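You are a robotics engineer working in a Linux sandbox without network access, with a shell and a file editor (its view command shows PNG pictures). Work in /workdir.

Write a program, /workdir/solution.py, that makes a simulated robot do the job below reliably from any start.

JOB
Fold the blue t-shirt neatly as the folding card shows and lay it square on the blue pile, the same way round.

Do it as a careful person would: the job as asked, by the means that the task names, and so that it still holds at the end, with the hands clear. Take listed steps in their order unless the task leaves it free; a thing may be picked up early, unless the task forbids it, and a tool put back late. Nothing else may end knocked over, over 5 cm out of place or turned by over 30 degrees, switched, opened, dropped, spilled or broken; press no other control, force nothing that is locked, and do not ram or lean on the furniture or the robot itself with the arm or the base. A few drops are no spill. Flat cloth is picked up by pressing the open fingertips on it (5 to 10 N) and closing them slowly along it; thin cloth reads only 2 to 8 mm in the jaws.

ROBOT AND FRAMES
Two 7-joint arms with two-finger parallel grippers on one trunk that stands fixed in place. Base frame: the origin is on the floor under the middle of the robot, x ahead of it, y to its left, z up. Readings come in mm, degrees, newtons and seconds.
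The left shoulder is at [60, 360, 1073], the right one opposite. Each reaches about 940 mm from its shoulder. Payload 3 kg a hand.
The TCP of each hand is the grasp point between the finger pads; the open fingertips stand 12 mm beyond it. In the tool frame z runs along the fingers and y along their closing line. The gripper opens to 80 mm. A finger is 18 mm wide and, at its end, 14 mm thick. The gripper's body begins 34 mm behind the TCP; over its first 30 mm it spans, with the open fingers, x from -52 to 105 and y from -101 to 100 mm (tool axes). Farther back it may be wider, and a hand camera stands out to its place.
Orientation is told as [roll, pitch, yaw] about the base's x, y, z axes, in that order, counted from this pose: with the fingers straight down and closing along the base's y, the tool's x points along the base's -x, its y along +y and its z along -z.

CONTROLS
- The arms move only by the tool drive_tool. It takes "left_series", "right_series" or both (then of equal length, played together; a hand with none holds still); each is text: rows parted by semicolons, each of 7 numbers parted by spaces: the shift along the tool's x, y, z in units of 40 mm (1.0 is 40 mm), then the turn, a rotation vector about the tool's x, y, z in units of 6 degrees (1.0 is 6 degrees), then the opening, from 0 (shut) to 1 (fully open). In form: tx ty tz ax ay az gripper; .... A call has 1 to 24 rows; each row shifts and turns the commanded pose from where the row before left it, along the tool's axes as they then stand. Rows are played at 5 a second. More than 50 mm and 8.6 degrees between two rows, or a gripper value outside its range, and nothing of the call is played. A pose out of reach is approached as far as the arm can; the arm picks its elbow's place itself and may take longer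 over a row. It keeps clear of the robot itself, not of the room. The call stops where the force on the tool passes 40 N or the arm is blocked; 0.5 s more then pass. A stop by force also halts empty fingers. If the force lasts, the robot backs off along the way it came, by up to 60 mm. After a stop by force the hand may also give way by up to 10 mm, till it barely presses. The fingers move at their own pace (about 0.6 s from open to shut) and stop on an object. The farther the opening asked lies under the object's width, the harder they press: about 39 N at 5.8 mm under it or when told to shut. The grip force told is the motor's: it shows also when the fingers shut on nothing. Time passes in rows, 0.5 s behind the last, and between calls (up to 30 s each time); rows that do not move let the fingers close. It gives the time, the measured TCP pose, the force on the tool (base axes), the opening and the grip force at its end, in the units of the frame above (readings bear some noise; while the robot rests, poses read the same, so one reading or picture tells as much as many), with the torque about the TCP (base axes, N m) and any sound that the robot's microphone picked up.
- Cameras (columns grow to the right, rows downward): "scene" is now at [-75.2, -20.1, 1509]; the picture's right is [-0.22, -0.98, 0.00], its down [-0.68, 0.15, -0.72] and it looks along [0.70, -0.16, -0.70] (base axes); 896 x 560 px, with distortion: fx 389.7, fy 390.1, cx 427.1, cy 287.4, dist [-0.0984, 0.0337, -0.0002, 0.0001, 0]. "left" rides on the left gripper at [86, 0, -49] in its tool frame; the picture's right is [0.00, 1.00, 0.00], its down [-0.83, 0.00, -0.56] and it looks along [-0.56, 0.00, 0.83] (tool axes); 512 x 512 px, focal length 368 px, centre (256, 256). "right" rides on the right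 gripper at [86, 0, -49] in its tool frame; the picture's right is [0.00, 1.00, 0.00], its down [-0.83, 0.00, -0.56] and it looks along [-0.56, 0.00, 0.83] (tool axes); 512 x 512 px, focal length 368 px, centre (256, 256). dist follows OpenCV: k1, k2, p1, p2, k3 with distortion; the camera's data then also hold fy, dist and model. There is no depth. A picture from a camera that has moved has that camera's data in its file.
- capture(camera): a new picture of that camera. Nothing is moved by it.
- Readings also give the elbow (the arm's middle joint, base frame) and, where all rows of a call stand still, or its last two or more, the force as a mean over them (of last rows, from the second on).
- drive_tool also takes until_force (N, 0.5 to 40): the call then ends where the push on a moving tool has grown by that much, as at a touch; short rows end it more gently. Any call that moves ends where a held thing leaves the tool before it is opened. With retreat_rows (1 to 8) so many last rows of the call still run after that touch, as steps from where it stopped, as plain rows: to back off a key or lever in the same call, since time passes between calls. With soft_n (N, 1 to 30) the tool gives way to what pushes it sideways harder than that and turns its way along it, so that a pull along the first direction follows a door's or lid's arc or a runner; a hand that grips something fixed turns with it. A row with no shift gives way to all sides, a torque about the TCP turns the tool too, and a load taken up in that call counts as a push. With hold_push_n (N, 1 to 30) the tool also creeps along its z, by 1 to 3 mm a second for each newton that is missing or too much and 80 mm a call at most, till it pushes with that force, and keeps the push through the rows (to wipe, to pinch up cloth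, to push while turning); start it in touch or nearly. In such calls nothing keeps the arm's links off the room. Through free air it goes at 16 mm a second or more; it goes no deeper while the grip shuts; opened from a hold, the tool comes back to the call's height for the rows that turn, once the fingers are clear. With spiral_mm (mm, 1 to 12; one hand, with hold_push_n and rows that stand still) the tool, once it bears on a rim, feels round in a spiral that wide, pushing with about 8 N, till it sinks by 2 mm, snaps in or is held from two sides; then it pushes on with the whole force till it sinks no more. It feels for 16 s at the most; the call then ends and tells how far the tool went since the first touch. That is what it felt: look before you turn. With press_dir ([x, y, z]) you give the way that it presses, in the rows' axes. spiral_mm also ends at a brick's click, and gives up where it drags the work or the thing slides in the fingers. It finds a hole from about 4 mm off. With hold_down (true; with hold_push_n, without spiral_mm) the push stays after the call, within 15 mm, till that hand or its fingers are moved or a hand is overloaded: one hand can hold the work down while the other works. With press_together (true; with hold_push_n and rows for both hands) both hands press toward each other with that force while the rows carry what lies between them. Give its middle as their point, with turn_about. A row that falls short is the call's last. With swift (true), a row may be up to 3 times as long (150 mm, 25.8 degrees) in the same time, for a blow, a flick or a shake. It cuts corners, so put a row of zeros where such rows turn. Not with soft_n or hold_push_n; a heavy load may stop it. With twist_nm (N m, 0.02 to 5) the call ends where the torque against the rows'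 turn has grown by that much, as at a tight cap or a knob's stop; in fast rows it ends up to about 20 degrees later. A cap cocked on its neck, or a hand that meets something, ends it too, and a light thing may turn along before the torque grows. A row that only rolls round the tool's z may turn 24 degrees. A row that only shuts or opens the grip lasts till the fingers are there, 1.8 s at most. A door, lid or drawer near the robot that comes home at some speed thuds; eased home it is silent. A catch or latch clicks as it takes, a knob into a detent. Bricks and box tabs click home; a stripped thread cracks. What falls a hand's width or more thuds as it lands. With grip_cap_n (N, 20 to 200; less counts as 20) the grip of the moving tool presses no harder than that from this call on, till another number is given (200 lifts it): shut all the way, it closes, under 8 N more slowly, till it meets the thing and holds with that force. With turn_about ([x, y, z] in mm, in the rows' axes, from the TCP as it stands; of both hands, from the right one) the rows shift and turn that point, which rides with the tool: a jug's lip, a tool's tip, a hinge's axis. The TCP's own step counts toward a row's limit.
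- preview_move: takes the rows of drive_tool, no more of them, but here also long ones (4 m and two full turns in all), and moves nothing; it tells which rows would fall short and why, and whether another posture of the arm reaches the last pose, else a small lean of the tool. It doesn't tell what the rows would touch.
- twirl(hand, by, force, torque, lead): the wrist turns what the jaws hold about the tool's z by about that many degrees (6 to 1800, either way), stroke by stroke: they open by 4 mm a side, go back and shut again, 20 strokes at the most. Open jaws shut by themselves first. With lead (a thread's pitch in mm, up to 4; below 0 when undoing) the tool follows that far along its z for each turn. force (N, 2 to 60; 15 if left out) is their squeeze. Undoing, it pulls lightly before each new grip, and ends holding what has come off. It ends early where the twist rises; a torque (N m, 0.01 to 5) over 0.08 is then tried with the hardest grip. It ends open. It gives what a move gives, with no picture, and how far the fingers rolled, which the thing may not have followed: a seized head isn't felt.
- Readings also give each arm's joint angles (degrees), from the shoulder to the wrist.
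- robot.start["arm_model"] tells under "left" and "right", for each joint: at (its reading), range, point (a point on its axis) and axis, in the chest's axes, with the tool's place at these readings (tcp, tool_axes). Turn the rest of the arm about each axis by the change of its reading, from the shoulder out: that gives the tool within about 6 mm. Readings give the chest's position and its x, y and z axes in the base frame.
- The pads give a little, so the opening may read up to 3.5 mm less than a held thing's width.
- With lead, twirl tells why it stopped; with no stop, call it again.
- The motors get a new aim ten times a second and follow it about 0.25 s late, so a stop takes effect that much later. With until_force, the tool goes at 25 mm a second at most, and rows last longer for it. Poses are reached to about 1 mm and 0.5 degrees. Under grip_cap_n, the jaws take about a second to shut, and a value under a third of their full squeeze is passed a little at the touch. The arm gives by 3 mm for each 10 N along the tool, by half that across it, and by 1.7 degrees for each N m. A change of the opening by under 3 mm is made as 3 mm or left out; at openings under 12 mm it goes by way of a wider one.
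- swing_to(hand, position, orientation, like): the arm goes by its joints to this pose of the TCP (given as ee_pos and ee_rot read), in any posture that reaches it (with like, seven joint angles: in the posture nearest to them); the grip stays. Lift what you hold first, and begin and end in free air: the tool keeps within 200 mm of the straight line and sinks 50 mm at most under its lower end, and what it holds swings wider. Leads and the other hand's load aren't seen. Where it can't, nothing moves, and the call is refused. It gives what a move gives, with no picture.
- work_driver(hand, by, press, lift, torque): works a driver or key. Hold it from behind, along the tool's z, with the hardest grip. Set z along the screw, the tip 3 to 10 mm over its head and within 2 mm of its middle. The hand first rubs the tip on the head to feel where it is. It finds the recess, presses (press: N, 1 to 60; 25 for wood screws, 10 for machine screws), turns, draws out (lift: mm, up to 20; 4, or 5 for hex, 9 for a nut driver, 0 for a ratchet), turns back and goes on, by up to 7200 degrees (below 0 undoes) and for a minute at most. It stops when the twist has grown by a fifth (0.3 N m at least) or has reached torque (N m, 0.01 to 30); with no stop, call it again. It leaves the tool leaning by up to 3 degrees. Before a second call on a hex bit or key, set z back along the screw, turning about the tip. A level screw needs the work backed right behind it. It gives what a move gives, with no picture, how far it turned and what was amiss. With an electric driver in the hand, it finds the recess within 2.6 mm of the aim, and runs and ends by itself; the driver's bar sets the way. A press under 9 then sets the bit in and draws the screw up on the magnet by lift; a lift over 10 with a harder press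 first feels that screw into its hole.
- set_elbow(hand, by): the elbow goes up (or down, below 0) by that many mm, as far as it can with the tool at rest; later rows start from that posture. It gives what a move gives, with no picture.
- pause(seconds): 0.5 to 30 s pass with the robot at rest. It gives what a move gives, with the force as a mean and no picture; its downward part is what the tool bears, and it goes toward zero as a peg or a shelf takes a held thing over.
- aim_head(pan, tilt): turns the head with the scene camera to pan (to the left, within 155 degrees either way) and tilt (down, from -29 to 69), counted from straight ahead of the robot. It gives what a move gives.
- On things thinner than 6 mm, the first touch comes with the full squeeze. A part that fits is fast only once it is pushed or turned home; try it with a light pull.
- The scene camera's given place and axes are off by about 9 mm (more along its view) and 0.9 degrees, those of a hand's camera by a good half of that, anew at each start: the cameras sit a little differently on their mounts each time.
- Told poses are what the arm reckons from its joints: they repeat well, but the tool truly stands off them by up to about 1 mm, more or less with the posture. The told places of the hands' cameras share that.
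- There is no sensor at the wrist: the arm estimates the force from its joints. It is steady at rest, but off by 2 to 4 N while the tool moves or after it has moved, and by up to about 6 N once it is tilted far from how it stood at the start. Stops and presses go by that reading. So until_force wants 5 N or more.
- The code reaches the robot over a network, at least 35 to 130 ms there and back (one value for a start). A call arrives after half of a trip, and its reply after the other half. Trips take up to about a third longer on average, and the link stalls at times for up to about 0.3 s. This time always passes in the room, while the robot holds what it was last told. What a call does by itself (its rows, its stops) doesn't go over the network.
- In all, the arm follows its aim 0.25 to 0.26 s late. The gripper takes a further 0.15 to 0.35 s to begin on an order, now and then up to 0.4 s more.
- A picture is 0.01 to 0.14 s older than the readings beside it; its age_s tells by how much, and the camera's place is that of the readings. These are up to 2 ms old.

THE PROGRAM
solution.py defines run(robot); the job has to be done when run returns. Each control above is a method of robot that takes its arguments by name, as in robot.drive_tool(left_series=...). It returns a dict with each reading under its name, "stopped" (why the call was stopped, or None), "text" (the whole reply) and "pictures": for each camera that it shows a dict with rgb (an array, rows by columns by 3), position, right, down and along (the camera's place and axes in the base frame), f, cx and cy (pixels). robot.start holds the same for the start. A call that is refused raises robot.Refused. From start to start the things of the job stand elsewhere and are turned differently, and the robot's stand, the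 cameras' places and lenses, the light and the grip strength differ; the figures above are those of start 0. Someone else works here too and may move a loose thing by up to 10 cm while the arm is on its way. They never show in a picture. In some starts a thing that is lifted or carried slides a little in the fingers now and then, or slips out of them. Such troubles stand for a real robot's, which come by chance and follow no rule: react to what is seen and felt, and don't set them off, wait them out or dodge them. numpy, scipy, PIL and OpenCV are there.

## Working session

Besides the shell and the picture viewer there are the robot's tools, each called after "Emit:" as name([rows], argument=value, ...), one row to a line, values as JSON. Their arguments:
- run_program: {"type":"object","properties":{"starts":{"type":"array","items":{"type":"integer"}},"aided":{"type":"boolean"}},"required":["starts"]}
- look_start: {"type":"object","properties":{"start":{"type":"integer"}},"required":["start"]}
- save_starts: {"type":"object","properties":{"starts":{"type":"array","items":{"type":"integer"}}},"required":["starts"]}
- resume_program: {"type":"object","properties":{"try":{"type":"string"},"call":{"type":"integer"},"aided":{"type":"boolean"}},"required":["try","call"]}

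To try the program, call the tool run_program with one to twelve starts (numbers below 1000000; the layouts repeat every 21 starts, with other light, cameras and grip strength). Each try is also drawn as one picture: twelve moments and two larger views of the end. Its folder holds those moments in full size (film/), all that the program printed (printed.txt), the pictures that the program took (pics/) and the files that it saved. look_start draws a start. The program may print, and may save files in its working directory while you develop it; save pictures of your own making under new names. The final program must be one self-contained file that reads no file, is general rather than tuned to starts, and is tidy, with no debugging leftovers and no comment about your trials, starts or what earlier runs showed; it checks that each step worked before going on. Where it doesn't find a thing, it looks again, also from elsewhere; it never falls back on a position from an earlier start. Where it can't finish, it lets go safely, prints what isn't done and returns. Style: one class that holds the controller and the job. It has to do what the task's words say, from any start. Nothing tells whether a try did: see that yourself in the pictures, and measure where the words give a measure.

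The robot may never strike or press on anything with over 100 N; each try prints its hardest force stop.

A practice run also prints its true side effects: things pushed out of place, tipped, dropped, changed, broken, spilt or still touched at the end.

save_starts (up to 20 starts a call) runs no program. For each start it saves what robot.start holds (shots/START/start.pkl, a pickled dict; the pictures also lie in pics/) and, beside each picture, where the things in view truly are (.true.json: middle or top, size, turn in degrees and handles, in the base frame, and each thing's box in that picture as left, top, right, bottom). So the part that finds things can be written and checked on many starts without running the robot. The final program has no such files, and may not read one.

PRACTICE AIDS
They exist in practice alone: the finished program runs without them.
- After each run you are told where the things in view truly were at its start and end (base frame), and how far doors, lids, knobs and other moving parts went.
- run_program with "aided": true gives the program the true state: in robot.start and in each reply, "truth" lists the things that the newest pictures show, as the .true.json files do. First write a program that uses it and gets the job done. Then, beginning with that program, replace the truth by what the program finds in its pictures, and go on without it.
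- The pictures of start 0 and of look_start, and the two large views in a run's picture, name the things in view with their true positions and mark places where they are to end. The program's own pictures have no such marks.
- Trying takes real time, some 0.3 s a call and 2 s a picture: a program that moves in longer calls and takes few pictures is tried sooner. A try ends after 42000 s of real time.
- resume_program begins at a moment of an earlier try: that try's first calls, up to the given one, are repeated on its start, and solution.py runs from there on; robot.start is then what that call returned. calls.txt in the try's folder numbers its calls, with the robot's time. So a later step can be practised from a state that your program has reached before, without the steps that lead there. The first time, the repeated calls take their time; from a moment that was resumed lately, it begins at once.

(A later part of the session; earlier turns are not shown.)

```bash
    def move(self, step=120.0, turn=22.0, **ways):
        """Take the hands together through their waypoints; what a waypoint leaves out stays as it is."""
        options = {k: ways.pop(k) for k in list(ways) if k not in HANDS}
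        ways = {h: w if isinstance(w, list) else [w] for h, w in ways.items()}
        rows = {h: [(*self.aim[h], self.opening[h])] for h in ways}
        for i in range(max(map(len, ways.values()))):
            now = {h: rows[h][-1] for h in ways}
            points = {h: (*way[min(i, len(way) - 1)], None, None, None) for h, way in ways.items()}
            goal = {h: [old if new is None else np.asarray(new, float) for old, new in zip(now[h], points[h])]
                    for h in ways}
            for h, more in self.leg(now, goal, step, turn).items():
                rows[h] += more
        self.play({h: r[1:] for h, r in rows.items()}, **options)

    def carry(self, poses, **pace):
        """Carry the shirt through poses of both hands, and check that they still hold it."""
        self.move(**{h: [pose[h] for pose in poses] for h in HANDS}, **pace)
        if min(self.width(h) for h in HANDS) <= 1.0:
            raise RuntimeError("the shirt slipped out of the fingers")

    def relax(self, hand):
        """Bring an elbow that has wandered aside back up."""
        if abs(self.state[hand + "_joint angles"][2]) > 24:
            with suppress(self.robot.Refused):
                self.state.update(self.robot.swing_to(hand=hand, position=list(self.state[hand + "_ee_pos"]),
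                                                      orientation=list(self.state[hand + "_ee_rot"]), like=ELBOW_UP))
                self.aim[hand] = self.measured(hand)

    def pinch(self, grips, opening, least, force=6, rows=1, step=120):
        """Press the open fingertips on the cloth and close them along it; open again if too little is caught."""
        self.move(step=step, **{h: [(p + 40 * UP, axes, opening), (p + 8 * UP,), (p,)]
                                for h, (p, axes) in grips.items()})
        self.play({h: [(*self.aim[h], opening)] * 2 for h in grips}, hold_push_n=force)
        closing = np.linspace(opening, 0, rows + 1)[1:]
        self.play({h: [(*self.aim[h], gap) for gap in closing] for h in grips}, hold_push_n=force)
        if self.state["stopped"] or any(self.width(h) > 14 for h in grips):
            self.play({h: [(*self.aim[h], 0)] for h in grips}, hold_push_n=force)
        self.play({h: [(self.aim[h][0] + 5 * UP, self.aim[h][1], 0)] * 2 for h in grips}, grip_cap_n=20)
        if all(least < self.caught(h) < 15 for h in grips):
            return True
        self.play({h: [(*self.aim[h], opening)] for h in grips}, grip_cap_n=200)
        self.move(step=45, **{h: (self.aim[h][0] + 36 * UP,) for h in grips})
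        return False

    def let_go(self, opening, outward=0.0, sweep=0.0):
        """Open, stroke the edge that stood in the jaws flat toward an azimuth, and rise."""
        self.play({h: [(*self.aim[h], opening)] for h in HANDS}, grip_cap_n=200)
        way = [share * sweep * self.heading(outward) + rise * UP
               for share, rise in ((0.5, 0), (1, 2), (1.3, 24), (1.3, 70), (1.3, 115))]
        self.move(step=49, **{h: [(self.aim[h][0] + shift,) for shift in way] for h in HANDS})

    def park(self):
        self.move(**{h: ((400, 620 * SIDE[h], 1100), self.attitude(0), 1.0) for h in HANDS})

    def part_hands(self):
        self.move(step=80, left=(self.aim["left"][0] + (-20, 160, 90),), right=(self.aim["right"][0] + (0, -160, 90),))
        self.move(left=((500, 450, 1100), self.attitude(-80)),
                  right=(self.aim["right"][0] + (60, -120, 60), self.attitude(45)))
        self.relax("right")

    def clear_pile(self):
        self.move(left=((500, 450, 1100), self.attitude(-80)),
                  right=(self.at(self.pile[0] - (30, 100), 300), self.attitude(90)))
        self.relax("right")

    def withdraw(self):
        """Set down what the hands hold, open them and raise them clear."""
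        self.aim = {h: self.measured(h) for h in HANDS}
        held = {h: self.aim[h][0] for h in HANDS if self.opening[h] == 0}
        with suppress(RuntimeError, self.robot.Refused):
            if held:
                x, _, z = np.min(list(held.values()), axis=0)
                shift = np.array([np.clip(x, self.edge + 60, self.edge + 200) - x, 0, 0])
                drop = max(z - self.table - 70, 0) * UP
                self.move(step=45, turn=8, until_force=15,
                          **{h: [(p + shift,), (p + shift - drop,)] for h, p in held.items()})
        with suppress(RuntimeError, self.robot.Refused):
            self.play({h: [(*self.aim[h], max(self.opening[h], 0.65))] for h in HANDS}, grip_cap_n=200)
            self.move(step=45, **{h: (self.at(p, max(p[2] - self.table, 200)),) for h, (p, _) in self.aim.items()})
            if held:
                self.part_hands()

    # -------------------------------------------------------------- vision

    @staticmethod
    def shifted(picture, mount):
        """The picture with its camera moved and turned in its own axes."""
        axes = np.array([picture["right"], picture["down"], picture["along"]], float)
        right, down, along = Rotation.from_rotvec(mount[3:], degrees=True).as_matrix() @ axes
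        return {**picture, "position": picture["position"] + mount[:3] @ axes,
                "right": right, "down": down, "along": along}

    @staticmethod
    def project(picture, points):
        d = np.asarray(points, float) - picture["position"]
        depth = np.maximum(d @ picture["along"], 1e-3)
        x = np.clip(d @ picture["right"] / depth, -2, 2)
        y = np.clip(d @ picture["down"] / depth, -2, 2)
        k1, k2, p1, p2, k3 = picture.get("dist", np.zeros(5))
        r2 = x * x + y * y
        radial = 1 + r2 * (k1 + r2 * (k2 + r2 * k3))
        u = x * radial + 2 * p1 * x * y + p2 * (r2 + 2 * x * x)
        v = y * radial + 2 * p2 * x * y + p1 * (r2 + 2 * y * y)
        return np.stack([picture["cx"] + picture["f"] * u,
                         picture["cy"] + picture.get("fy", picture["f"]) * v], -1).astype(np.float32)

    def look(self, camera):
        """A new picture, with its mount corrected and the part that fingers hide marked."""
        picture = self.robot.capture(camera=camera)["pictures"][camera]
        picture = self.shifted(picture, self.mount.get(camera, np.zeros(6)))
        free = np.ones(picture["rgb"].shape[:2], np.uint8)
        if camera in HANDS:
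            position, axes = self.measured(camera)
            gap = self.width(camera) / 2
            for sign in (1, -1):
                finger = [(x, sign * y, z) for x in (-14, 13) for y in (gap - 5, gap + 30) for z in (-30, 14)]
                corners = self.project(picture, position + np.array(finger) @ axes.T)
                cv2.fillConvexPoly(free, cv2.convexHull(corners.astype(np.int32)), 0)
        picture["free"] = free
        return picture

    def camera_pose(self, hand, target, distance, axes):
        """The tool pose whose camera looks at the target from that distance."""
        for _ in range(30):
            position = target - axes @ (distance * CAMERA_AXIS + CAMERA_IN_TOOL)
            axes = self.within_reach(hand, position, axes, most=2, spare=10)
        return position, axes

    @staticmethod
    def blue(picture):
        """Above 0 where the picture shows blue cloth, whatever the colour cast."""
        colour = cv2.GaussianBlur(picture["rgb"].astype(np.float32), (0, 0), 0.8)
        tone = (colour[..., 2] - colour[..., 0]) / (colour[..., 2] + colour[..., 0] + 25)
        light = picture["rgb"].sum(2, dtype=np.float32)
        ground = np.percentile(tone[light > np.percentile(light, 70)], 15)
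        rich = tone[(tone > ground + 0.15) & (light > 100)]
        return tone - ground - (0.45 * (np.median(rich) - ground) if len(rich) > 300 else 0.2)

    @staticmethod
    def brightness(picture):
        return np.log(picture["rgb"].sum(2, dtype=np.float32) + 30)

    @staticmethod
    def grid(centre, half, cell=1.0):
        """Points of a level plane; rows run along x, columns along y."""
        x = centre[0] + np.arange(-half[0], half[0], cell)
        y = centre[1] + np.arange(-half[1], half[1], cell)
        return np.stack([*np.meshgrid(x, y, indexing="ij"), np.full((len(x), len(y)), centre[2])], -1)

    def outlines(self, pictures, centre, half, cell=1.0, least=15000):
        """Outlines of the blue things in a level plane, largest first, each spot judged from the steepest view."""
        plane = self.grid(centre, half, cell)
        best = np.zeros(plane.shape[:2], np.float32)
        mask = np.zeros(plane.shape[:2], np.uint8)
        for picture in pictures:
            pixels = self.project(picture, plane)
            ray = picture["position"] - plane
            steep = ray[..., 2] / np.linalg.norm(ray, axis=-1)
            steep *= cv2.remap(picture["free"], pixels, None, cv2.INTER_NEAREST)
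            shown = cv2.remap(self.blue(picture), pixels, None, cv2.INTER_LINEAR, borderMode=cv2.BORDER_REPLICATE)
            mask = np.where(steep > best, shown > 0, mask).astype(np.uint8)
            best = np.maximum(best, steep)
        mask = cv2.morphologyEx(mask, cv2.MORPH_OPEN, np.ones((3, 3), np.uint8))
        found = cv2.findContours(mask, cv2.RETR_EXTERNAL, cv2.CHAIN_APPROX_NONE)[0]
        found = sorted(found, key=cv2.contourArea, reverse=True)
        return [plane[c[:, 0, 1], c[:, 0, 0], :2] for c in found if cv2.contourArea(c) * cell ** 2 > least]

    @staticmethod
    def middle(outline):
        m = cv2.moments(outline.astype(np.float32))
        return np.array([m["m10"], m["m01"]]) / m["m00"]

    def farthest(self, outline, azimuth):
        reach = outline @ self.heading(azimuth)[:2]
        return outline[reach > reach.max() - 1.5].mean(0)

    def box(self, outline):
        """The smallest box round an outline, its length running away from the robot."""
        turn = (cv2.minAreaRect(outline.astype(np.float32))[2] + 45) % 90 - 45
        local = outline @ self.frame(turn).T
        return (local.max(0) + local.min(0)) / 2 @ self.frame(turn), turn, *np.ptp(local, axis=0)

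    def squareness(self, outline):
        return cv2.contourArea(outline.astype(np.float32)) / np.prod(self.box(outline)[2:])

    @staticmethod
    def profile(outline, sign, step=5.0):
        """Points along the near (-1) or far (1) side of an outline, from right to left."""
        y = np.arange(outline[:, 1].min() + step, outline[:, 1].max() - step, step)
        return np.array([(sign * (sign * outline[abs(outline[:, 1] - v) <= 3, 0]).max(), v) for v in y])

    @staticmethod
    def line(points):
        """The first coordinate where the second is 0, and the slope, of the line that most points lie on."""
        x, y = np.transpose(points)
        return least_squares(lambda k: k[0] + k[1] * y - x, np.polyfit(y, x, 1)[::-1], loss="cauchy", f_scale=3).x

    def track(self, pictures, centre):
        """Pixels of the same bits of cloth in all pictures, NaN where one is not seen."""
        half, patch, search = 170, 14, 34
        plane = self.grid(centre, (half, half))
        maps = [self.project(p, plane) for p in pictures]
        views = []
        for picture, pixels in zip(pictures, maps):
            grey = cv2.GaussianBlur(cv2.remap(self.brightness(picture), pixels, None, cv2.INTER_LINEAR), (0, 0), 0.9)
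            grey -= cv2.GaussianBlur(grey, (0, 0), 4)
            views.append(grey / np.sqrt(cv2.GaussianBlur(grey * grey, (0, 0), 5) + 1e-5))
        cloth = cv2.remap(self.blue(pictures[0]), maps[0], None, cv2.INTER_LINEAR) > 0
        edge = patch + search
        tracks = []
        for i in range(edge, 2 * half - edge, 8):
            for j in range(edge, 2 * half - edge, 8):
                if not cloth[i - 8:i + 9, j - 8:j + 9].all():
                    continue
                sample = views[0][i - patch:i + patch + 1, j - patch:j + patch + 1]
                seen = [maps[0][i, j]]
                for view, pixels in zip(views[1:], maps[1:]):
                    spot = self.match(view[i - edge:i + edge + 1, j - edge:j + edge + 1], sample)
                    if spot is None:
                        seen.append((np.nan, np.nan))
                    else:
                        (a, b), (da, db) = np.divmod(spot + (i - search, j - search), 1)
                        cell = pixels[int(a):int(a) + 2, int(b):int(b) + 2]
                        seen.append(np.einsum("a,b,abk->k", (1 - da, da), (1 - db, db), cell))
                tracks.append(seen)
        tracks = np.array(tracks, float).reshape(-1, len(pictures), 2)
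        return tracks[np.isfinite(tracks[..., 0]).sum(1) >= min(3, len(pictures))]

    @staticmethod
    def match(area, sample):
        """Where the sample lies in the area, if that is beyond doubt."""
        s = cv2.matchTemplate(area, sample, cv2.TM_CCOEFF_NORMED)
        a, b = np.unravel_index(s.argmax(), s.shape)
        if not (0 < a < len(s) - 1 and 0 < b < len(s) - 1) or s[a, b] < 0.45:
            return None
        best = s[a, b]
        da = (s[a + 1, b] - s[a - 1, b]) / (2 * (2 * best - s[a + 1, b] - s[a - 1, b]) + 1e-9)
        db = (s[a, b + 1] - s[a, b - 1]) / (2 * (2 * best - s[a, b + 1] - s[a, b - 1]) + 1e-9)
        s[max(a - 3, 0):a + 4, max(b - 3, 0):b + 4] = 0
        return np.array([a + da, b + db]) if s.max() < 0.8 * best else None

    @staticmethod
    def triangulate(pictures, tracks):
        """The points that the tracks show, and by how many pixels each sight misses its point."""
        seen = np.isfinite(tracks[..., 0])
        origins = np.array([p["position"] for p in pictures])
        rays = np.stack([np.c_[(np.nan_to_num(tracks[:, k]) - (p["cx"], p["cy"])) / p["f"], np.ones(len(tracks))]
                         @ np.array([p["right"], p["down"], p["along"]]) for k, p in enumerate(pictures)], 1)
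        rays /= np.linalg.norm(rays, axis=2, keepdims=True)
        across = (np.eye(3) - rays[..., :, None] * rays[..., None, :]) * seen[..., None, None]
        points = np.linalg.solve(across.sum(1), np.einsum("nkij,kj->ni", across, origins)[..., None])[..., 0]
        sight = points[:, None] - origins
        miss = np.einsum("nkij,nkj->nki", across, sight) / np.linalg.norm(sight, axis=2, keepdims=True)
        return points, miss[seen] * pictures[0]["f"]

    def fit_mount(self, pictures, centre):
        """The shift of a hand camera on its mount that makes its pictures agree."""
        tracks = self.track(pictures, centre)
        if len(tracks) < 20:
            return None

        def misses(mount):
            miss = self.triangulate([self.shifted(p, mount) for p in pictures], tracks)[1]
            soft = miss / (1 + (miss ** 2).sum(1, keepdims=True)) ** 0.4
            return np.r_[soft.ravel() / 0.7, mount / (5, 5, 5, 0.5, 0.5, 0.5)]

        return least_squares(misses, np.zeros(6)).x

    # ------------------------------------------------------ finding things

    def get_ready(self):
        for _ in range(3):
            self.survey()
            if self.calibrate() and self.find_front_edge():
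                self.feel_table()
                return
        raise RuntimeError("the shirt could not be made out from near")

    def survey(self):
        """Find the shirt and the pile roughly, from the head, turning it if need be."""
        self.park()
        for pan in (None, -15, -35, 5):
            if pan is not None:
                self.state.update(self.robot.aim_head(pan=pan, tilt=45))
            self.overview = self.look("scene")
            things = self.outlines([self.overview], self.at((750, -200), 20), (400, 950), 3.0, 25000)
            if len(things) >= 2:
                pile = max(things, key=self.squareness)
                self.pile = self.box(pile)
                self.heap = next(thing for thing in things if thing is not pile)
                return
        raise RuntimeError("the shirt and the pile were not both found")

    def calibrate(self):
        """Look at the shirt from several sides to learn how the hand cameras sit."""
        middle = self.middle(self.heap)
        spots = {h: self.at(middle + (-25, 170 * SIDE[h] + 20), 25) for h in HANDS}
        pictures = {h: [] for h in HANDS}
        for yaw, lean, distance, ahead in ((0, -22, 270, 0), (-60, 0, 250, 0), (0, 10, 330, 0),
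                                           (0, -10, 220, -50), (70, 0, 270, -20)):
            axes = self.attitude(yaw, lean)
            self.move(**{h: [self.camera_pose(h, spots[h] + (ahead, 0, 0), distance, axes), ()] for h in HANDS})
            for h in HANDS:
                pictures[h].append(self.look(h))
        for h in HANDS:
            mount = self.fit_mount(pictures[h], spots[h])
            if mount is None:
                return False
            self.mount[h] += mount
        return True

    def find_front_edge(self):
        """Outline the heap from near, and find the table's edge: the strongest straight step from dark to light."""
        y = self.middle(self.heap)[1]
        near = self.heap[:, 0].min()
        spots = {h: self.at((near, y + 190 * SIDE[h]), 0) for h in HANDS}
        self.move(**{h: [self.camera_pose(h, spots[h], 380, self.attitude(0, -30)), ()] for h in HANDS})
        pictures = [self.look(h) for h in HANDS]
        things = self.outlines([*pictures, self.overview], self.at((near + 130, y), 12), (220, 340))
        if not things:
            return False
        self.heap = things[0]
        edges = []
        for picture, spot in zip(pictures, spots.values()):
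            plane = self.grid(spot - (90, 0, 0), (130, 150))
            pixels = self.project(picture, plane)
            light = cv2.GaussianBlur(cv2.remap(self.brightness(picture), pixels, None, cv2.INTER_LINEAR), (9, 3), 0)
            cloth = cv2.remap(self.blue(picture), pixels, None, cv2.INTER_LINEAR) > 0
            rise = (light[6:] - light[:-6]) * (cv2.dilate(cloth.astype(np.uint8), np.ones((13, 5)))[3:-3] == 0)
            edges.append(plane[3 + np.percentile(rise, 40, axis=1).argmax(), 0, 0])
        self.edge = np.mean(edges)
        return np.ptp(edges) < 30

    def feel_table(self):
        spot = (self.edge + 90, self.heap[:, 1].max() + 150)
        self.move(left=[(self.at(spot, 160), self.attitude(0)), (self.at(spot, 36),)])
        self.move(left=(self.at(spot, -11),), step=2, turn=8, until_force=6)
        if not self.state["stopped"]:
            raise RuntimeError("the table top was not felt")
        self.table = self.measured("left")[0][2] - FINGERTIP
        self.move(left=(self.at(spot, 160),))

    def find_tip(self, hand, xy, height, azimuth):
        """The tip of cloth that points toward an azimuth near a spot; NaN if there is none."""
        things = self.outlines([self.look(hand)], self.at(xy, height), (45, 45), least=500)
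        return self.farthest(things[0], azimuth) if things else np.full(2, np.nan)

    def find_side(self):
        """The topmost hem corner, the tip of the cuff on the same side, and how the heap is turned; or None."""
        near = self.profile(self.heap, -1)
        near = near[near[:, 1] < near[-1, 1] - 110]
        notch = np.argmax(near[4:, 0] - near[:-4, 0])
        turn = -np.degrees(np.arctan(self.line(near[notch + 6:])[1]))
        rough = self.farthest(self.heap[self.heap[:, 1] > near[-1, 1]], turn + 12), near[notch] + (0, 8)
        poses = (self.camera_pose("left", self.at(rough[0] - (25, 10), 10), 230, self.attitude(-70, 12, 70)),
                 self.camera_pose("right", self.at(rough[1] + (10, -10), 10), 230, self.attitude(0, -25)))
        self.move(**{h: [pose, ()] for h, pose in zip(HANDS, poses)})
        tips = self.find_tip("left", rough[0], 15, turn + 12), self.find_tip("right", rough[1], 10, turn + 135)
        return (*tips, turn) if np.abs(np.subtract(tips, rough)).max() < 40 else None

    def view_shirt(self, height, spots, least, most):
        """The shirt's outline at a height, seen from over two spots in y; its extents must lie within the limits."""
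        axes = self.attitude(0, -8)
        right, left = self.pile[0][1] + self.pile[3] / 2 + 25, 480
        centre = self.at((self.edge + 220, (right + left) / 2), height)
        for ahead, aside in ((30, 0), (80, 40), (0, -40)):
            eyes = [self.at((self.edge + ahead, y + aside), 440) for y in spots]
            self.move(**{h: [(eye - axes @ CAMERA_IN_TOOL, axes, 1.0), ()] for h, eye in zip(HANDS, eyes)})
            for h in HANDS:
                self.relax(h)
            things = self.outlines([self.look(h) for h in HANDS], centre, (320, (left - right) / 2))
            if things and (least < np.ptp(things[0], axis=0)).all() and (np.ptp(things[0], axis=0) < most).all():
                return things[0]
        raise RuntimeError("the shirt does not lie as the last step should have left it")

    def find_pile(self):
        """Look straight down on the pile, anew if it is not where it was expected; give its outline."""
        axes = self.attitude(90, 22, -90)
        for _ in range(4):
            pictures = []
            for back in (85, 15):
                eye = self.at(self.pile[0] - (back, 20), 475)
                self.move(right=[(eye - axes @ CAMERA_IN_TOOL, axes, 1.0), ()])
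                pictures.insert(0, self.look("right"))
            centre = self.at(self.pile[0], 40)
            tracks = self.track(pictures, centre)
            if len(tracks) > 3:
                centre[2] = np.median(self.triangulate(pictures, tracks)[0][:, 2])
            self.pile_face = centre[2]
            things = self.outlines(pictures[:1], centre, (270, 220), least=50000)
            if not things:
                self.survey()
                continue
            self.pile = self.box(things[0])
            if np.linalg.norm(self.pile[0] - centre[:2]) < 35:
                return things[0]
        raise RuntimeError("the pile was not found")

    # --------------------------- spread face down; sides and sleeves in

    def spread_and_fold(self):
        self.take_side()
        self.spread()
        self.fold_near_side()

    def take_side(self):
        """Pinch the hem corner and the cuff that belong to one side of the shirt."""
        opening = 0.38
        for deeper in (0, 0, 2, 4, 4):
            side = self.find_side()
            if side is not None:
                corner, cuff, turn = side
                out, left = self.frame(turn)
                for yaw in turn + np.arange(-105, -50, 5):
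                    hem = self.level_grip("left", corner - (8 + deeper) * out - 22 * left, 8, yaw, yaw)
                    if self.overreach("left", *hem) < 1:
                        break
                sleeve = self.level_grip("right", cuff + (9 + deeper) * out - 24 * left, 3.5, turn - 15, turn - 15)
                grips = {"left": hem, "right": sleeve}
                self.move(**{h: [(p + 40 * UP, axes, opening), ()] for h, (p, axes) in grips.items()})
                moved = np.linalg.norm(self.find_tip("right", cuff, 10, turn + 135) - cuff)
                if moved < 15 and self.pinch(grips, opening, 2.3):
                    return
                self.move(**{h: (self.aim[h][0] + 120 * UP,) for h in HANDS})
            self.survey()
            self.find_front_edge()
        raise RuntimeError("the hem corner and the cuff could not be picked up")

    def side_pose(self, x, height, lean, skew=0.0):
        """The cuff at that x and height, the hem corner farther out by the skew."""
        span = np.sqrt(HEM_TO_CUFF ** 2 - skew ** 2)
        y = 290 - 0.2 * min(height, 540)
        return {"left": self.pose("left", self.at((x + skew, y), height), -90, lean, 0, spare=10),
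                "right": self.pose("right", self.at((x, y - span), height), 90, lean, 0, spare=10)}

    def spread(self):
        """Lift the shirt by its side and lay it face down, from the far side toward the robot."""
        spine = max(self.edge + 165, 725)
        first = {h: (self.aim[h][0] + 90 * UP,) for h in HANDS}
        half = {"left": self.pose("left", self.at((700, 190), 350), -80, 15),
                "right": self.pose("right", self.at((640, -250), 370), 50, 15)}
        self.carry([first, half] + [self.side_pose(640, 750, 45)] * 3, step=80)
        swing_out = [(700, 740, 47), (760, 725, 52), (815, 700, 57), (860, 650, 60), (890, 585, 60), (895, 520, 58)]
        turn_back = [(853, 465, 55, 52), (spine + 71, 405, 50, 106)]
        lay = [(spine - 329 + height, height, height / 8, 106) for height in (330, 255, 180, 110)]
        settle = [(spine - 284, 60, 3, 106), (spine - 332, 36, 0, 106)]
        self.carry([self.side_pose(*point) for point in swing_out + turn_back + lay + settle], step=140)

    def fold_near_side(self):
        """Carry the side that is held over the back, the cuff in a wider arc than the hem corner."""
        def on_arc(hand, angle, radius, height, turn):
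            xy = self.aim[hand][0][:2] + (radius * (1 - np.cos(angle)), 0)
            return self.at(xy, 28 + height * np.sin(angle)), self.attitude(turn * angle / np.pi - 90 * SIDE[hand])

        self.carry([{"left": on_arc("left", angle, 86, 55, 0), "right": on_arc("right", angle, 201, 148, 35)}
                    for angle in np.radians((40, 70, 105, 145, 180))], step=70)
        self.let_go(0.3)

    def take_folded_side(self):
        """Pinch the folded near side at the hem and at the shoulder."""
        opening = 0.45
        for deeper in (0, 3, 6):
            side = self.profile(self.view_shirt(6, (190, -200), (250, 580), (520, 760)), -1, 2)
            x, slope = self.line(side[30:-10])
            along = side[side[:, 0] < x + slope * side[:, 1] + 12]
            ends = {"left": along[-1, 1] - 22 - deeper, "right": along[0, 1] + 22 + deeper}
            if not 520 < ends["left"] - ends["right"] < 680:
                continue
            inward = HALF_OPENING * opening - 4 + deeper
            spots = {h: (side[abs(side[:, 1] - y) < 10, 0].min() + inward, y) for h, y in ends.items()}
            if self.pinch({h: self.level_grip(h, spots[h], 8, -90 * SIDE[h], 0) for h in HANDS}, opening, 3):
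                return
        raise RuntimeError("the shirt did not come to lie spread, with one side folded in")

    def fold_far_side(self):
        """Lift the shirt by its folded side, draw the far side flat, and lay the body down over it."""
        self.take_folded_side()
        left, right = (self.aim[h][0] for h in HANDS)
        span, middle = np.linalg.norm(left - right), (left[1] + right[1]) / 2
        goal, taut = 312 - span / 2, 38

        def both(x, height, lean, y, stretch, sag=0.0, lag=0.0):
            """The held edge, stretched by that much; its hem end lower by the sag and nearer by the lag."""
            ends = {h: self.at((x, y + SIDE[h] * (span + stretch) / 2), height) for h in HANDS}
            ends["left"] -= (lag, 0, sag)
            return {h: self.pose(h, ends[h], -90 * SIDE[h], lean, 0, spare=10) for h in HANDS}

        peel = [(left[0] + 10, 70, 0, middle, 5), (left[0] + 110, 240, 15, middle, 15),
                (800, 440, 40, (middle + goal) / 2, 25), (870, 530, 55, goal, taut)]
        self.carry([both(*point) for point in peel], step=70)
        draw = [(885, 520, 55, 0), (self.edge + 96, 380, 30, 10)] + [(self.edge - 55, 257, 10, 10)] * 2
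        self.carry([both(x, height, lean, goal, taut, sag) for x, height, lean, sag in draw], step=45, turn=12)
        lay = [(0, 249, taut, 10), (0.3, 225, taut, 10), (0.57, 165, taut, 0), (0.81, 92, taut, 0), (0.94, 45, 24, 0)]
        lay += [(1, 26, 12, 0)] * 2
        self.carry([both(self.edge + 249 * share, height, 0, goal, stretch, sag, 10 * share)
                    for share, height, stretch, sag in lay], step=52, turn=12)
        self.let_go(0.3, 0, 30)

    # ------------------------------------------------ hem up to the collar

    def take_across(self, middle, turn, width, inset, thickness, roll=0.0):
        """Pinch all layers at two spots on a line that runs away from the robot.

        The near hand pinches first and then leans back, to make room for the far arm.
        """
        half = width / 2 - inset
        offsets = {"left": half - np.clip(2 * half - LEAST_SPAN, 0, 14), "right": -half}
        far, near = (middle + offsets[h] * self.heading(turn)[:2] for h in HANDS)
        lean = np.degrees(np.arcsin(np.clip((near[0] - 470) / 287, 0.38, 0.62)))

        def grip(hand, xy, height, lean=0):
            return self.level_grip(hand, xy, height, turn - 180 * (hand == "left"), turn, lean, roll)

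        def take(hand, pose):
            if not any(self.pinch({hand: pose}, WIDE_PINCH, least, force=8, rows=4, step=49)
                       for least in (6.6, 5.4, 3.4)):
                raise RuntimeError("the layers of the shirt could not be picked up together")

        first = grip("right", near, thickness, lean - TWIST)
        self.move(left=(self.at(far + (-70, 260), 260), self.attitude(-110), WIDE_PINCH),
                  right=[(first[0] + (0, -120, 220), None, WIDE_PINCH), (first[0] + 90 * UP, first[1])])
        take("right", first)
        held = {"left": grip("left", far, thickness), "right": grip("right", near, thickness + 6, lean)}
        spot, axes = held["left"]
        self.move(step=80, right=held["right"], left=[(spot + (-15, 130, 150), axes), (spot + 70 * UP,)])
        take("left", held["left"])
        back = Rotation.from_euler("zx", (-turn, -roll), degrees=True).as_matrix()
        self.grasp = {h: (np.array([offsets[h], 0, 0]), back @ held[h][1]) for h in HANDS}

    def fold_pose(self, middle, turn, tilts, aloft):
        """Both hands on a fold whose middle is given, turned about the vertical and each tilted about the fold.

        As the shirt comes aloft (0 to 1), the far hand twists inward.
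        """
        spin = Rotation.from_euler("z", turn, degrees=True).as_matrix()
        poses = {}
        for h, tilt in zip(HANDS, tilts):
            offset, axes = self.grasp[h]
            twist = TWIST * aloft * (h == "left")
            axes = spin @ Rotation.from_euler("yx", (twist, -tilt), degrees=True).as_matrix() @ axes
            tips = middle + spin @ offset
            axes = self.within_reach(h, tips - FINGERTIP * axes[:, 2], axes, spare=8)
            poses[h] = tips - FINGERTIP * axes[:, 2], axes
        return poses

    def fold_hem(self):
        """Lift the shirt across its middle, so that the hem comes to the collar, and lay it face down."""
        outline = self.view_shirt(10, (230, -150), (235, 620), (340, 740))
        near, far = self.profile(outline, -1), self.profile(outline, 1)
        y = outline[:, 1].min() + COLLAR_TO_FOLD
        turn = -np.degrees(np.arctan(self.line((near + far)[16:84] / 2)[1]))
        here = abs(near[:, 1] - y) < 60
        sides = np.median(near[here, 0]), np.median(far[here, 0])
        x = np.mean(sides)
        self.take_across(np.array([x, y]), turn, np.ptp(sides), inset=42, thickness=4)

        def both(x, y, height, turn, aloft):
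            tilt = aloft * np.interp(y, (100, 330), (14, 27))
            return self.fold_pose(self.at((x, y), height), turn, (tilt, -tilt), aloft)

        lane, skew, pace, limit = max(self.edge + 124, 660), 14, 72, 380
        lift = ((x, y, 55, turn, 0.4), (x, y, 190, turn, 1), (x, y + 30, 290, 0, 1),
                (lane, limit - 4 * pace, 395, 0, 1))
        self.carry([both(*point) for point in lift], step=50)
        swing_out = [(limit - k * pace, 398, skew * (1 - k / 4), 1) for k in (3, 2, 1, 0)]
        turn_back = [(limit + 1, 368, skew, 1), (limit - 14, 326, skew, 1)]
        lay = [(332 - 210 * t, 284 - 189 * t, skew * (1 - t), 1 - 0.1 * t) for t in np.linspace(0, 1, 6)]
        settle = [(85, 65, 0, 0.55), (58, 40, 0, 0.25)] + [(40, 25, 0, 0)] * 2
        self.carry([both(lane, *point) for point in swing_out + turn_back + lay + settle], step=140)
        self.let_go(0.65, -90, 43)

    # ---------------------------------------- turn it over, on to the pile

    def fetch_pile(self):
        """Press on the pile's top and slide it to where both hands reach over it.

        Its middle must stay borne by the table, so it is turned toward the left arm instead of drawn closer.
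        """
        self.part_hands()
        if self.middle(self.find_pile())[0] > self.pile[0][0]:
            raise RuntimeError("the pile's collar does not point away from the robot")
        self.home = self.pile
        goal, turn = np.array([self.edge + 110, -245]), 20
        for _ in range(4):
            start, top = self.pile[0], self.pile_face + FINGERTIP - self.table
            self.move(right=[(self.at(start, top + 70), self.attitude(45), 1.0), (self.at(start, top + 20),)])
            self.move(right=(self.at(start, top - 25),), step=3, turn=8, until_force=6)
            self.pile_top = self.measured("right")[0][2] - FINGERTIP
            for share in (0.55, 1):
                self.play({"right": [(*self.aim["right"], 1.0)] * 2}, hold_push_n=share * SLIDE_FORCE)
            shift, swing = np.array([*(1.02 * (goal - start)), 0]), turn - self.pile[1]
            way = [(self.aim["right"][0] + t * shift, self.attitude(45 + t * swing))
                   for t in (0.005, 0.02, 0.045, 0.08, 0.125, 1)]
            self.move(right=way, step=26, turn=8, hold_push_n=SLIDE_FORCE)
            self.pile = self.aim["right"][0][:2], *self.pile[1:]
            self.move(step=45, right=(self.aim["right"][0] + 90 * UP,))
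            self.find_pile()
            out, left = self.pile[0] - goal
            if -12 < out < 20 and abs(left) < 22 and abs(self.pile[1] - turn) < 7:
                return
        raise RuntimeError("the pile could not be brought within reach")

    def take_packet(self):
        """Pinch the folded shirt at the fold that lies opposite its collar; give that fold's middle and turn."""
        outline = self.view_shirt(14, (290, 0), (235, 300), (360, 420))
        end = outline[abs(outline[:, 1] - outline[:, 1].min() - 55) < 25, 0]
        middle = (end.min() + end.max()) / 2
        sides = np.median(end[end < middle]), np.median(end[end > middle])
        x = np.mean(sides)
        fold = outline[(abs(outline[:, 0] - x) < 100) & (outline[:, 1] < outline[:, 1].min() + 80)]
        y, slope = self.line((fold - (x, 0))[:, ::-1])
        turn = np.degrees(np.arctan(slope))
        spot = np.array([x, y + HALF_OPENING * WIDE_PINCH - 18])
        self.take_across(spot, turn, np.ptp(sides), inset=46, thickness=7, roll=6)
        return spot, turn

    def lay_on_pile(self):
        """Lift the folded shirt, swing it round and lay it face up on the pile, collar first."""
        spot, turn = self.take_packet()
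        lift = ((0, 60, 0.4), (30, 190, 1), (50, 300, 1), (50, 380, 1))
        self.carry([self.fold_pose(self.at(spot + (0, y), height), turn, (14 * aloft, -14 * aloft), aloft)
                    for y, height, aloft in lift], step=45)

        aside = 5 + max(self.pile[3] - self.home[3], 0) / 2
        centre = np.array([*self.pile[0], self.pile_top]) + aside * self.heading(self.pile[1] + 90)
        along, across = self.heading(self.pile[1]), self.pile[1] + 87
        start, over = self.at(spot + (0, 50), 380), centre + 90 * along + 390 * UP
        swing_round = ((0, 0.2, 0.25, -10), (0.1, 0.7, 0.5, -5), (0.3, 1, 0.75, 0), (0.6, 1, 1, 5), (1, 1, 1, 10))
        self.carry([self.fold_pose(start + (over - start) * (gone, gone, risen), turn + (across - turn) * swung,
                                   (14 + 18 * gone, tilt), 1)
                    for gone, risen, swung, tilt in swing_round], step=45, turn=12)

        # Each point: the way along the pile from its middle, the height over it, and the tilt of each hand.
        end = -139
        swing_out = [(s, 380 + (212 - s) / 8, 28 + s / 16, 10 + s / 16) for s in (130, 170, 212)] + [(204, 355, 40, 20)]
        lay = [(184 + (end - 134) * t, 320 - 250 * t, 40 - 28 * t, 15 - 3 * t * t) for t in np.linspace(0, 1, 7)]
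        settle = [(end + 18, 38, 12, 12)] + [(end, 24, 12, 12)] * 2
        self.carry([self.fold_pose(centre + s * along + height * UP, across, tilts, min(1, height / 200))
                    for s, height, *tilts in swing_out + lay + settle], step=140)
        self.let_go(0.65, across + 90, 43)
        self.check_stack()
        self.pat((0, 55, 110))

    def check_stack(self):
        """The shirt must lie on the pile and reach no farther beyond it than the card allows."""
        pile, bare = self.pile, self.pile_face
        self.clear_pile()
        beyond = np.abs((self.find_pile() - pile[0]) @ self.frame(pile[1]).T).max(0) - np.array(pile[2:]) / 2
        if self.pile_face < bare + 10 or beyond.max() > 28:
            raise RuntimeError("the shirt does not lie within the pile's edges")
        self.pile = pile

    def pat(self, places):
        """Press the shirt flat with the open fingertips, right across it at these places along the pile."""
        centre, turn = self.pile[:2]
        along, left = self.frame(turn)
        height = self.pile_top - self.table + 9
        self.move(right=(self.at(centre - 60 * along, 250), self.attitude(turn), 1.0))
        self.relax("right")
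        for lane, order in ((65, 1), (24, -1), (-24, 1), (-65, -1)):
            way = []
            for place in places[::order]:
                p, axes = self.level_grip("right", centre + place * along + lane * left, height, turn, turn)
                way += [(p + 50 * UP, axes), (p + 8 * UP,), (p,), (p,), (p + 50 * UP,)]
            with suppress(RuntimeError):  # a thick spot only ends its lane
                self.move(right=way, step=100)
            self.move(right=(self.at(self.aim["right"][0], height + 70),))

    def push_pile(self, face, depth, goal, turn):
        """Push the pile along a curve to a place and turn, the open fingertips bearing low on one of its sides.

        face is the way of the push counted from the pile's azimuth, depth the pile's extent that way.
        """
        lean = 14
        start, distance = self.pile[0], np.linalg.norm(goal - self.pile[0])
        tangents = [distance * self.heading(azimuth + face)[:2] for azimuth in (self.pile[1], turn)]
        curve = CubicHermiteSpline((0, 1), (start, goal), tangents)

        def behind(t, gap=0.0, height=0.0):
            azimuth = self.azimuth(curve(t, 1))
            axes = self.attitude(azimuth - 2 * face, lean, azimuth)
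            tips = self.at(curve(t), height + 1.5 + HALF_FINGER * np.sin(np.radians(lean)))
            tips -= (depth / 2 + HALF_FINGER + gap) * self.heading(azimuth)
            return tips - FINGERTIP * axes[:, 2], axes, 1.0

        self.move(right=[behind(0, 32, height) for height in (150, 40, 12, 12)])
        self.move(right=[behind(0, 26), behind(0, 12)], step=15)
        way = [behind(t) for t in (0, *np.linspace(8 / distance, 1, 2 + int(distance / 28)))]
        with suppress(RuntimeError):  # a push that jams is taken up again from where the pile then stands
            self.move(right=way, step=30)
        gone = np.linalg.norm(self.measured("right")[0] - way[0][0]) / np.linalg.norm(way[-1][0] - way[0][0])
        t = min(gone, 1)
        self.pile = curve(t), *self.pile[1:]
        self.move(right=[behind(t, 30, 4), behind(t, 45, 150)], step=60)

    def return_pile(self):
        """Steer the pile back to where it was found, and make up what is missing by straight pushes."""
        self.clear_pile()
        centre, turn, length, width = self.home
        for _ in range(5):
            along, left = self.frame(self.pile[1])
            out, right = np.array([along, -left]) @ (centre - self.pile[0])
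            if right > 250:
                self.push_pile(-90, width, centre, turn)
            elif right > 20:
                self.push_pile(-90, width, self.pile[0] - right * left, self.pile[1])
            elif out > 20:
                self.push_pile(0, length, self.pile[0] + out * along, self.pile[1])
            else:
                break
            self.find_pile()
        if np.linalg.norm(centre - self.pile[0]) > 40:
            raise RuntimeError("the pile is not back in its place")

    def finish(self):
        """Smooth the half of the shirt that the table did not bear before, look once more and take the hands away."""
        self.pat((-165, -110, -55))
        self.find_pile()
        self.park()
        if max(np.subtract(self.pile[2:], self.home[2:])) > 35:
            raise RuntimeError("the shirt stands out over the pile")


def run(robot):
    ShirtFolder(robot).work()
EOF
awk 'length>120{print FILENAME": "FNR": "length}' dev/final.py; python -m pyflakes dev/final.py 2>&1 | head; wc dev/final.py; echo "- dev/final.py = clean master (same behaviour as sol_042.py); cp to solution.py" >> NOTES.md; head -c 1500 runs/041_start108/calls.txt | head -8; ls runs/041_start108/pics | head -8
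```

```text
python3.13: No module named pyflakes
  944  6388 51286 dev/final.py
1 1.7 s drive_tool
2 1.9 s capture
3 4.4 s drive_tool
4 4.5 s capture
5 4.6 s capture
6 6.1 s drive_tool
7 6.3 s capture
8 6.4 s capture
000_left.json
000_left.png
000_right.json
000_right.png
000_scene.json
000_scene.png
002_scene.json
002_scene.png
```

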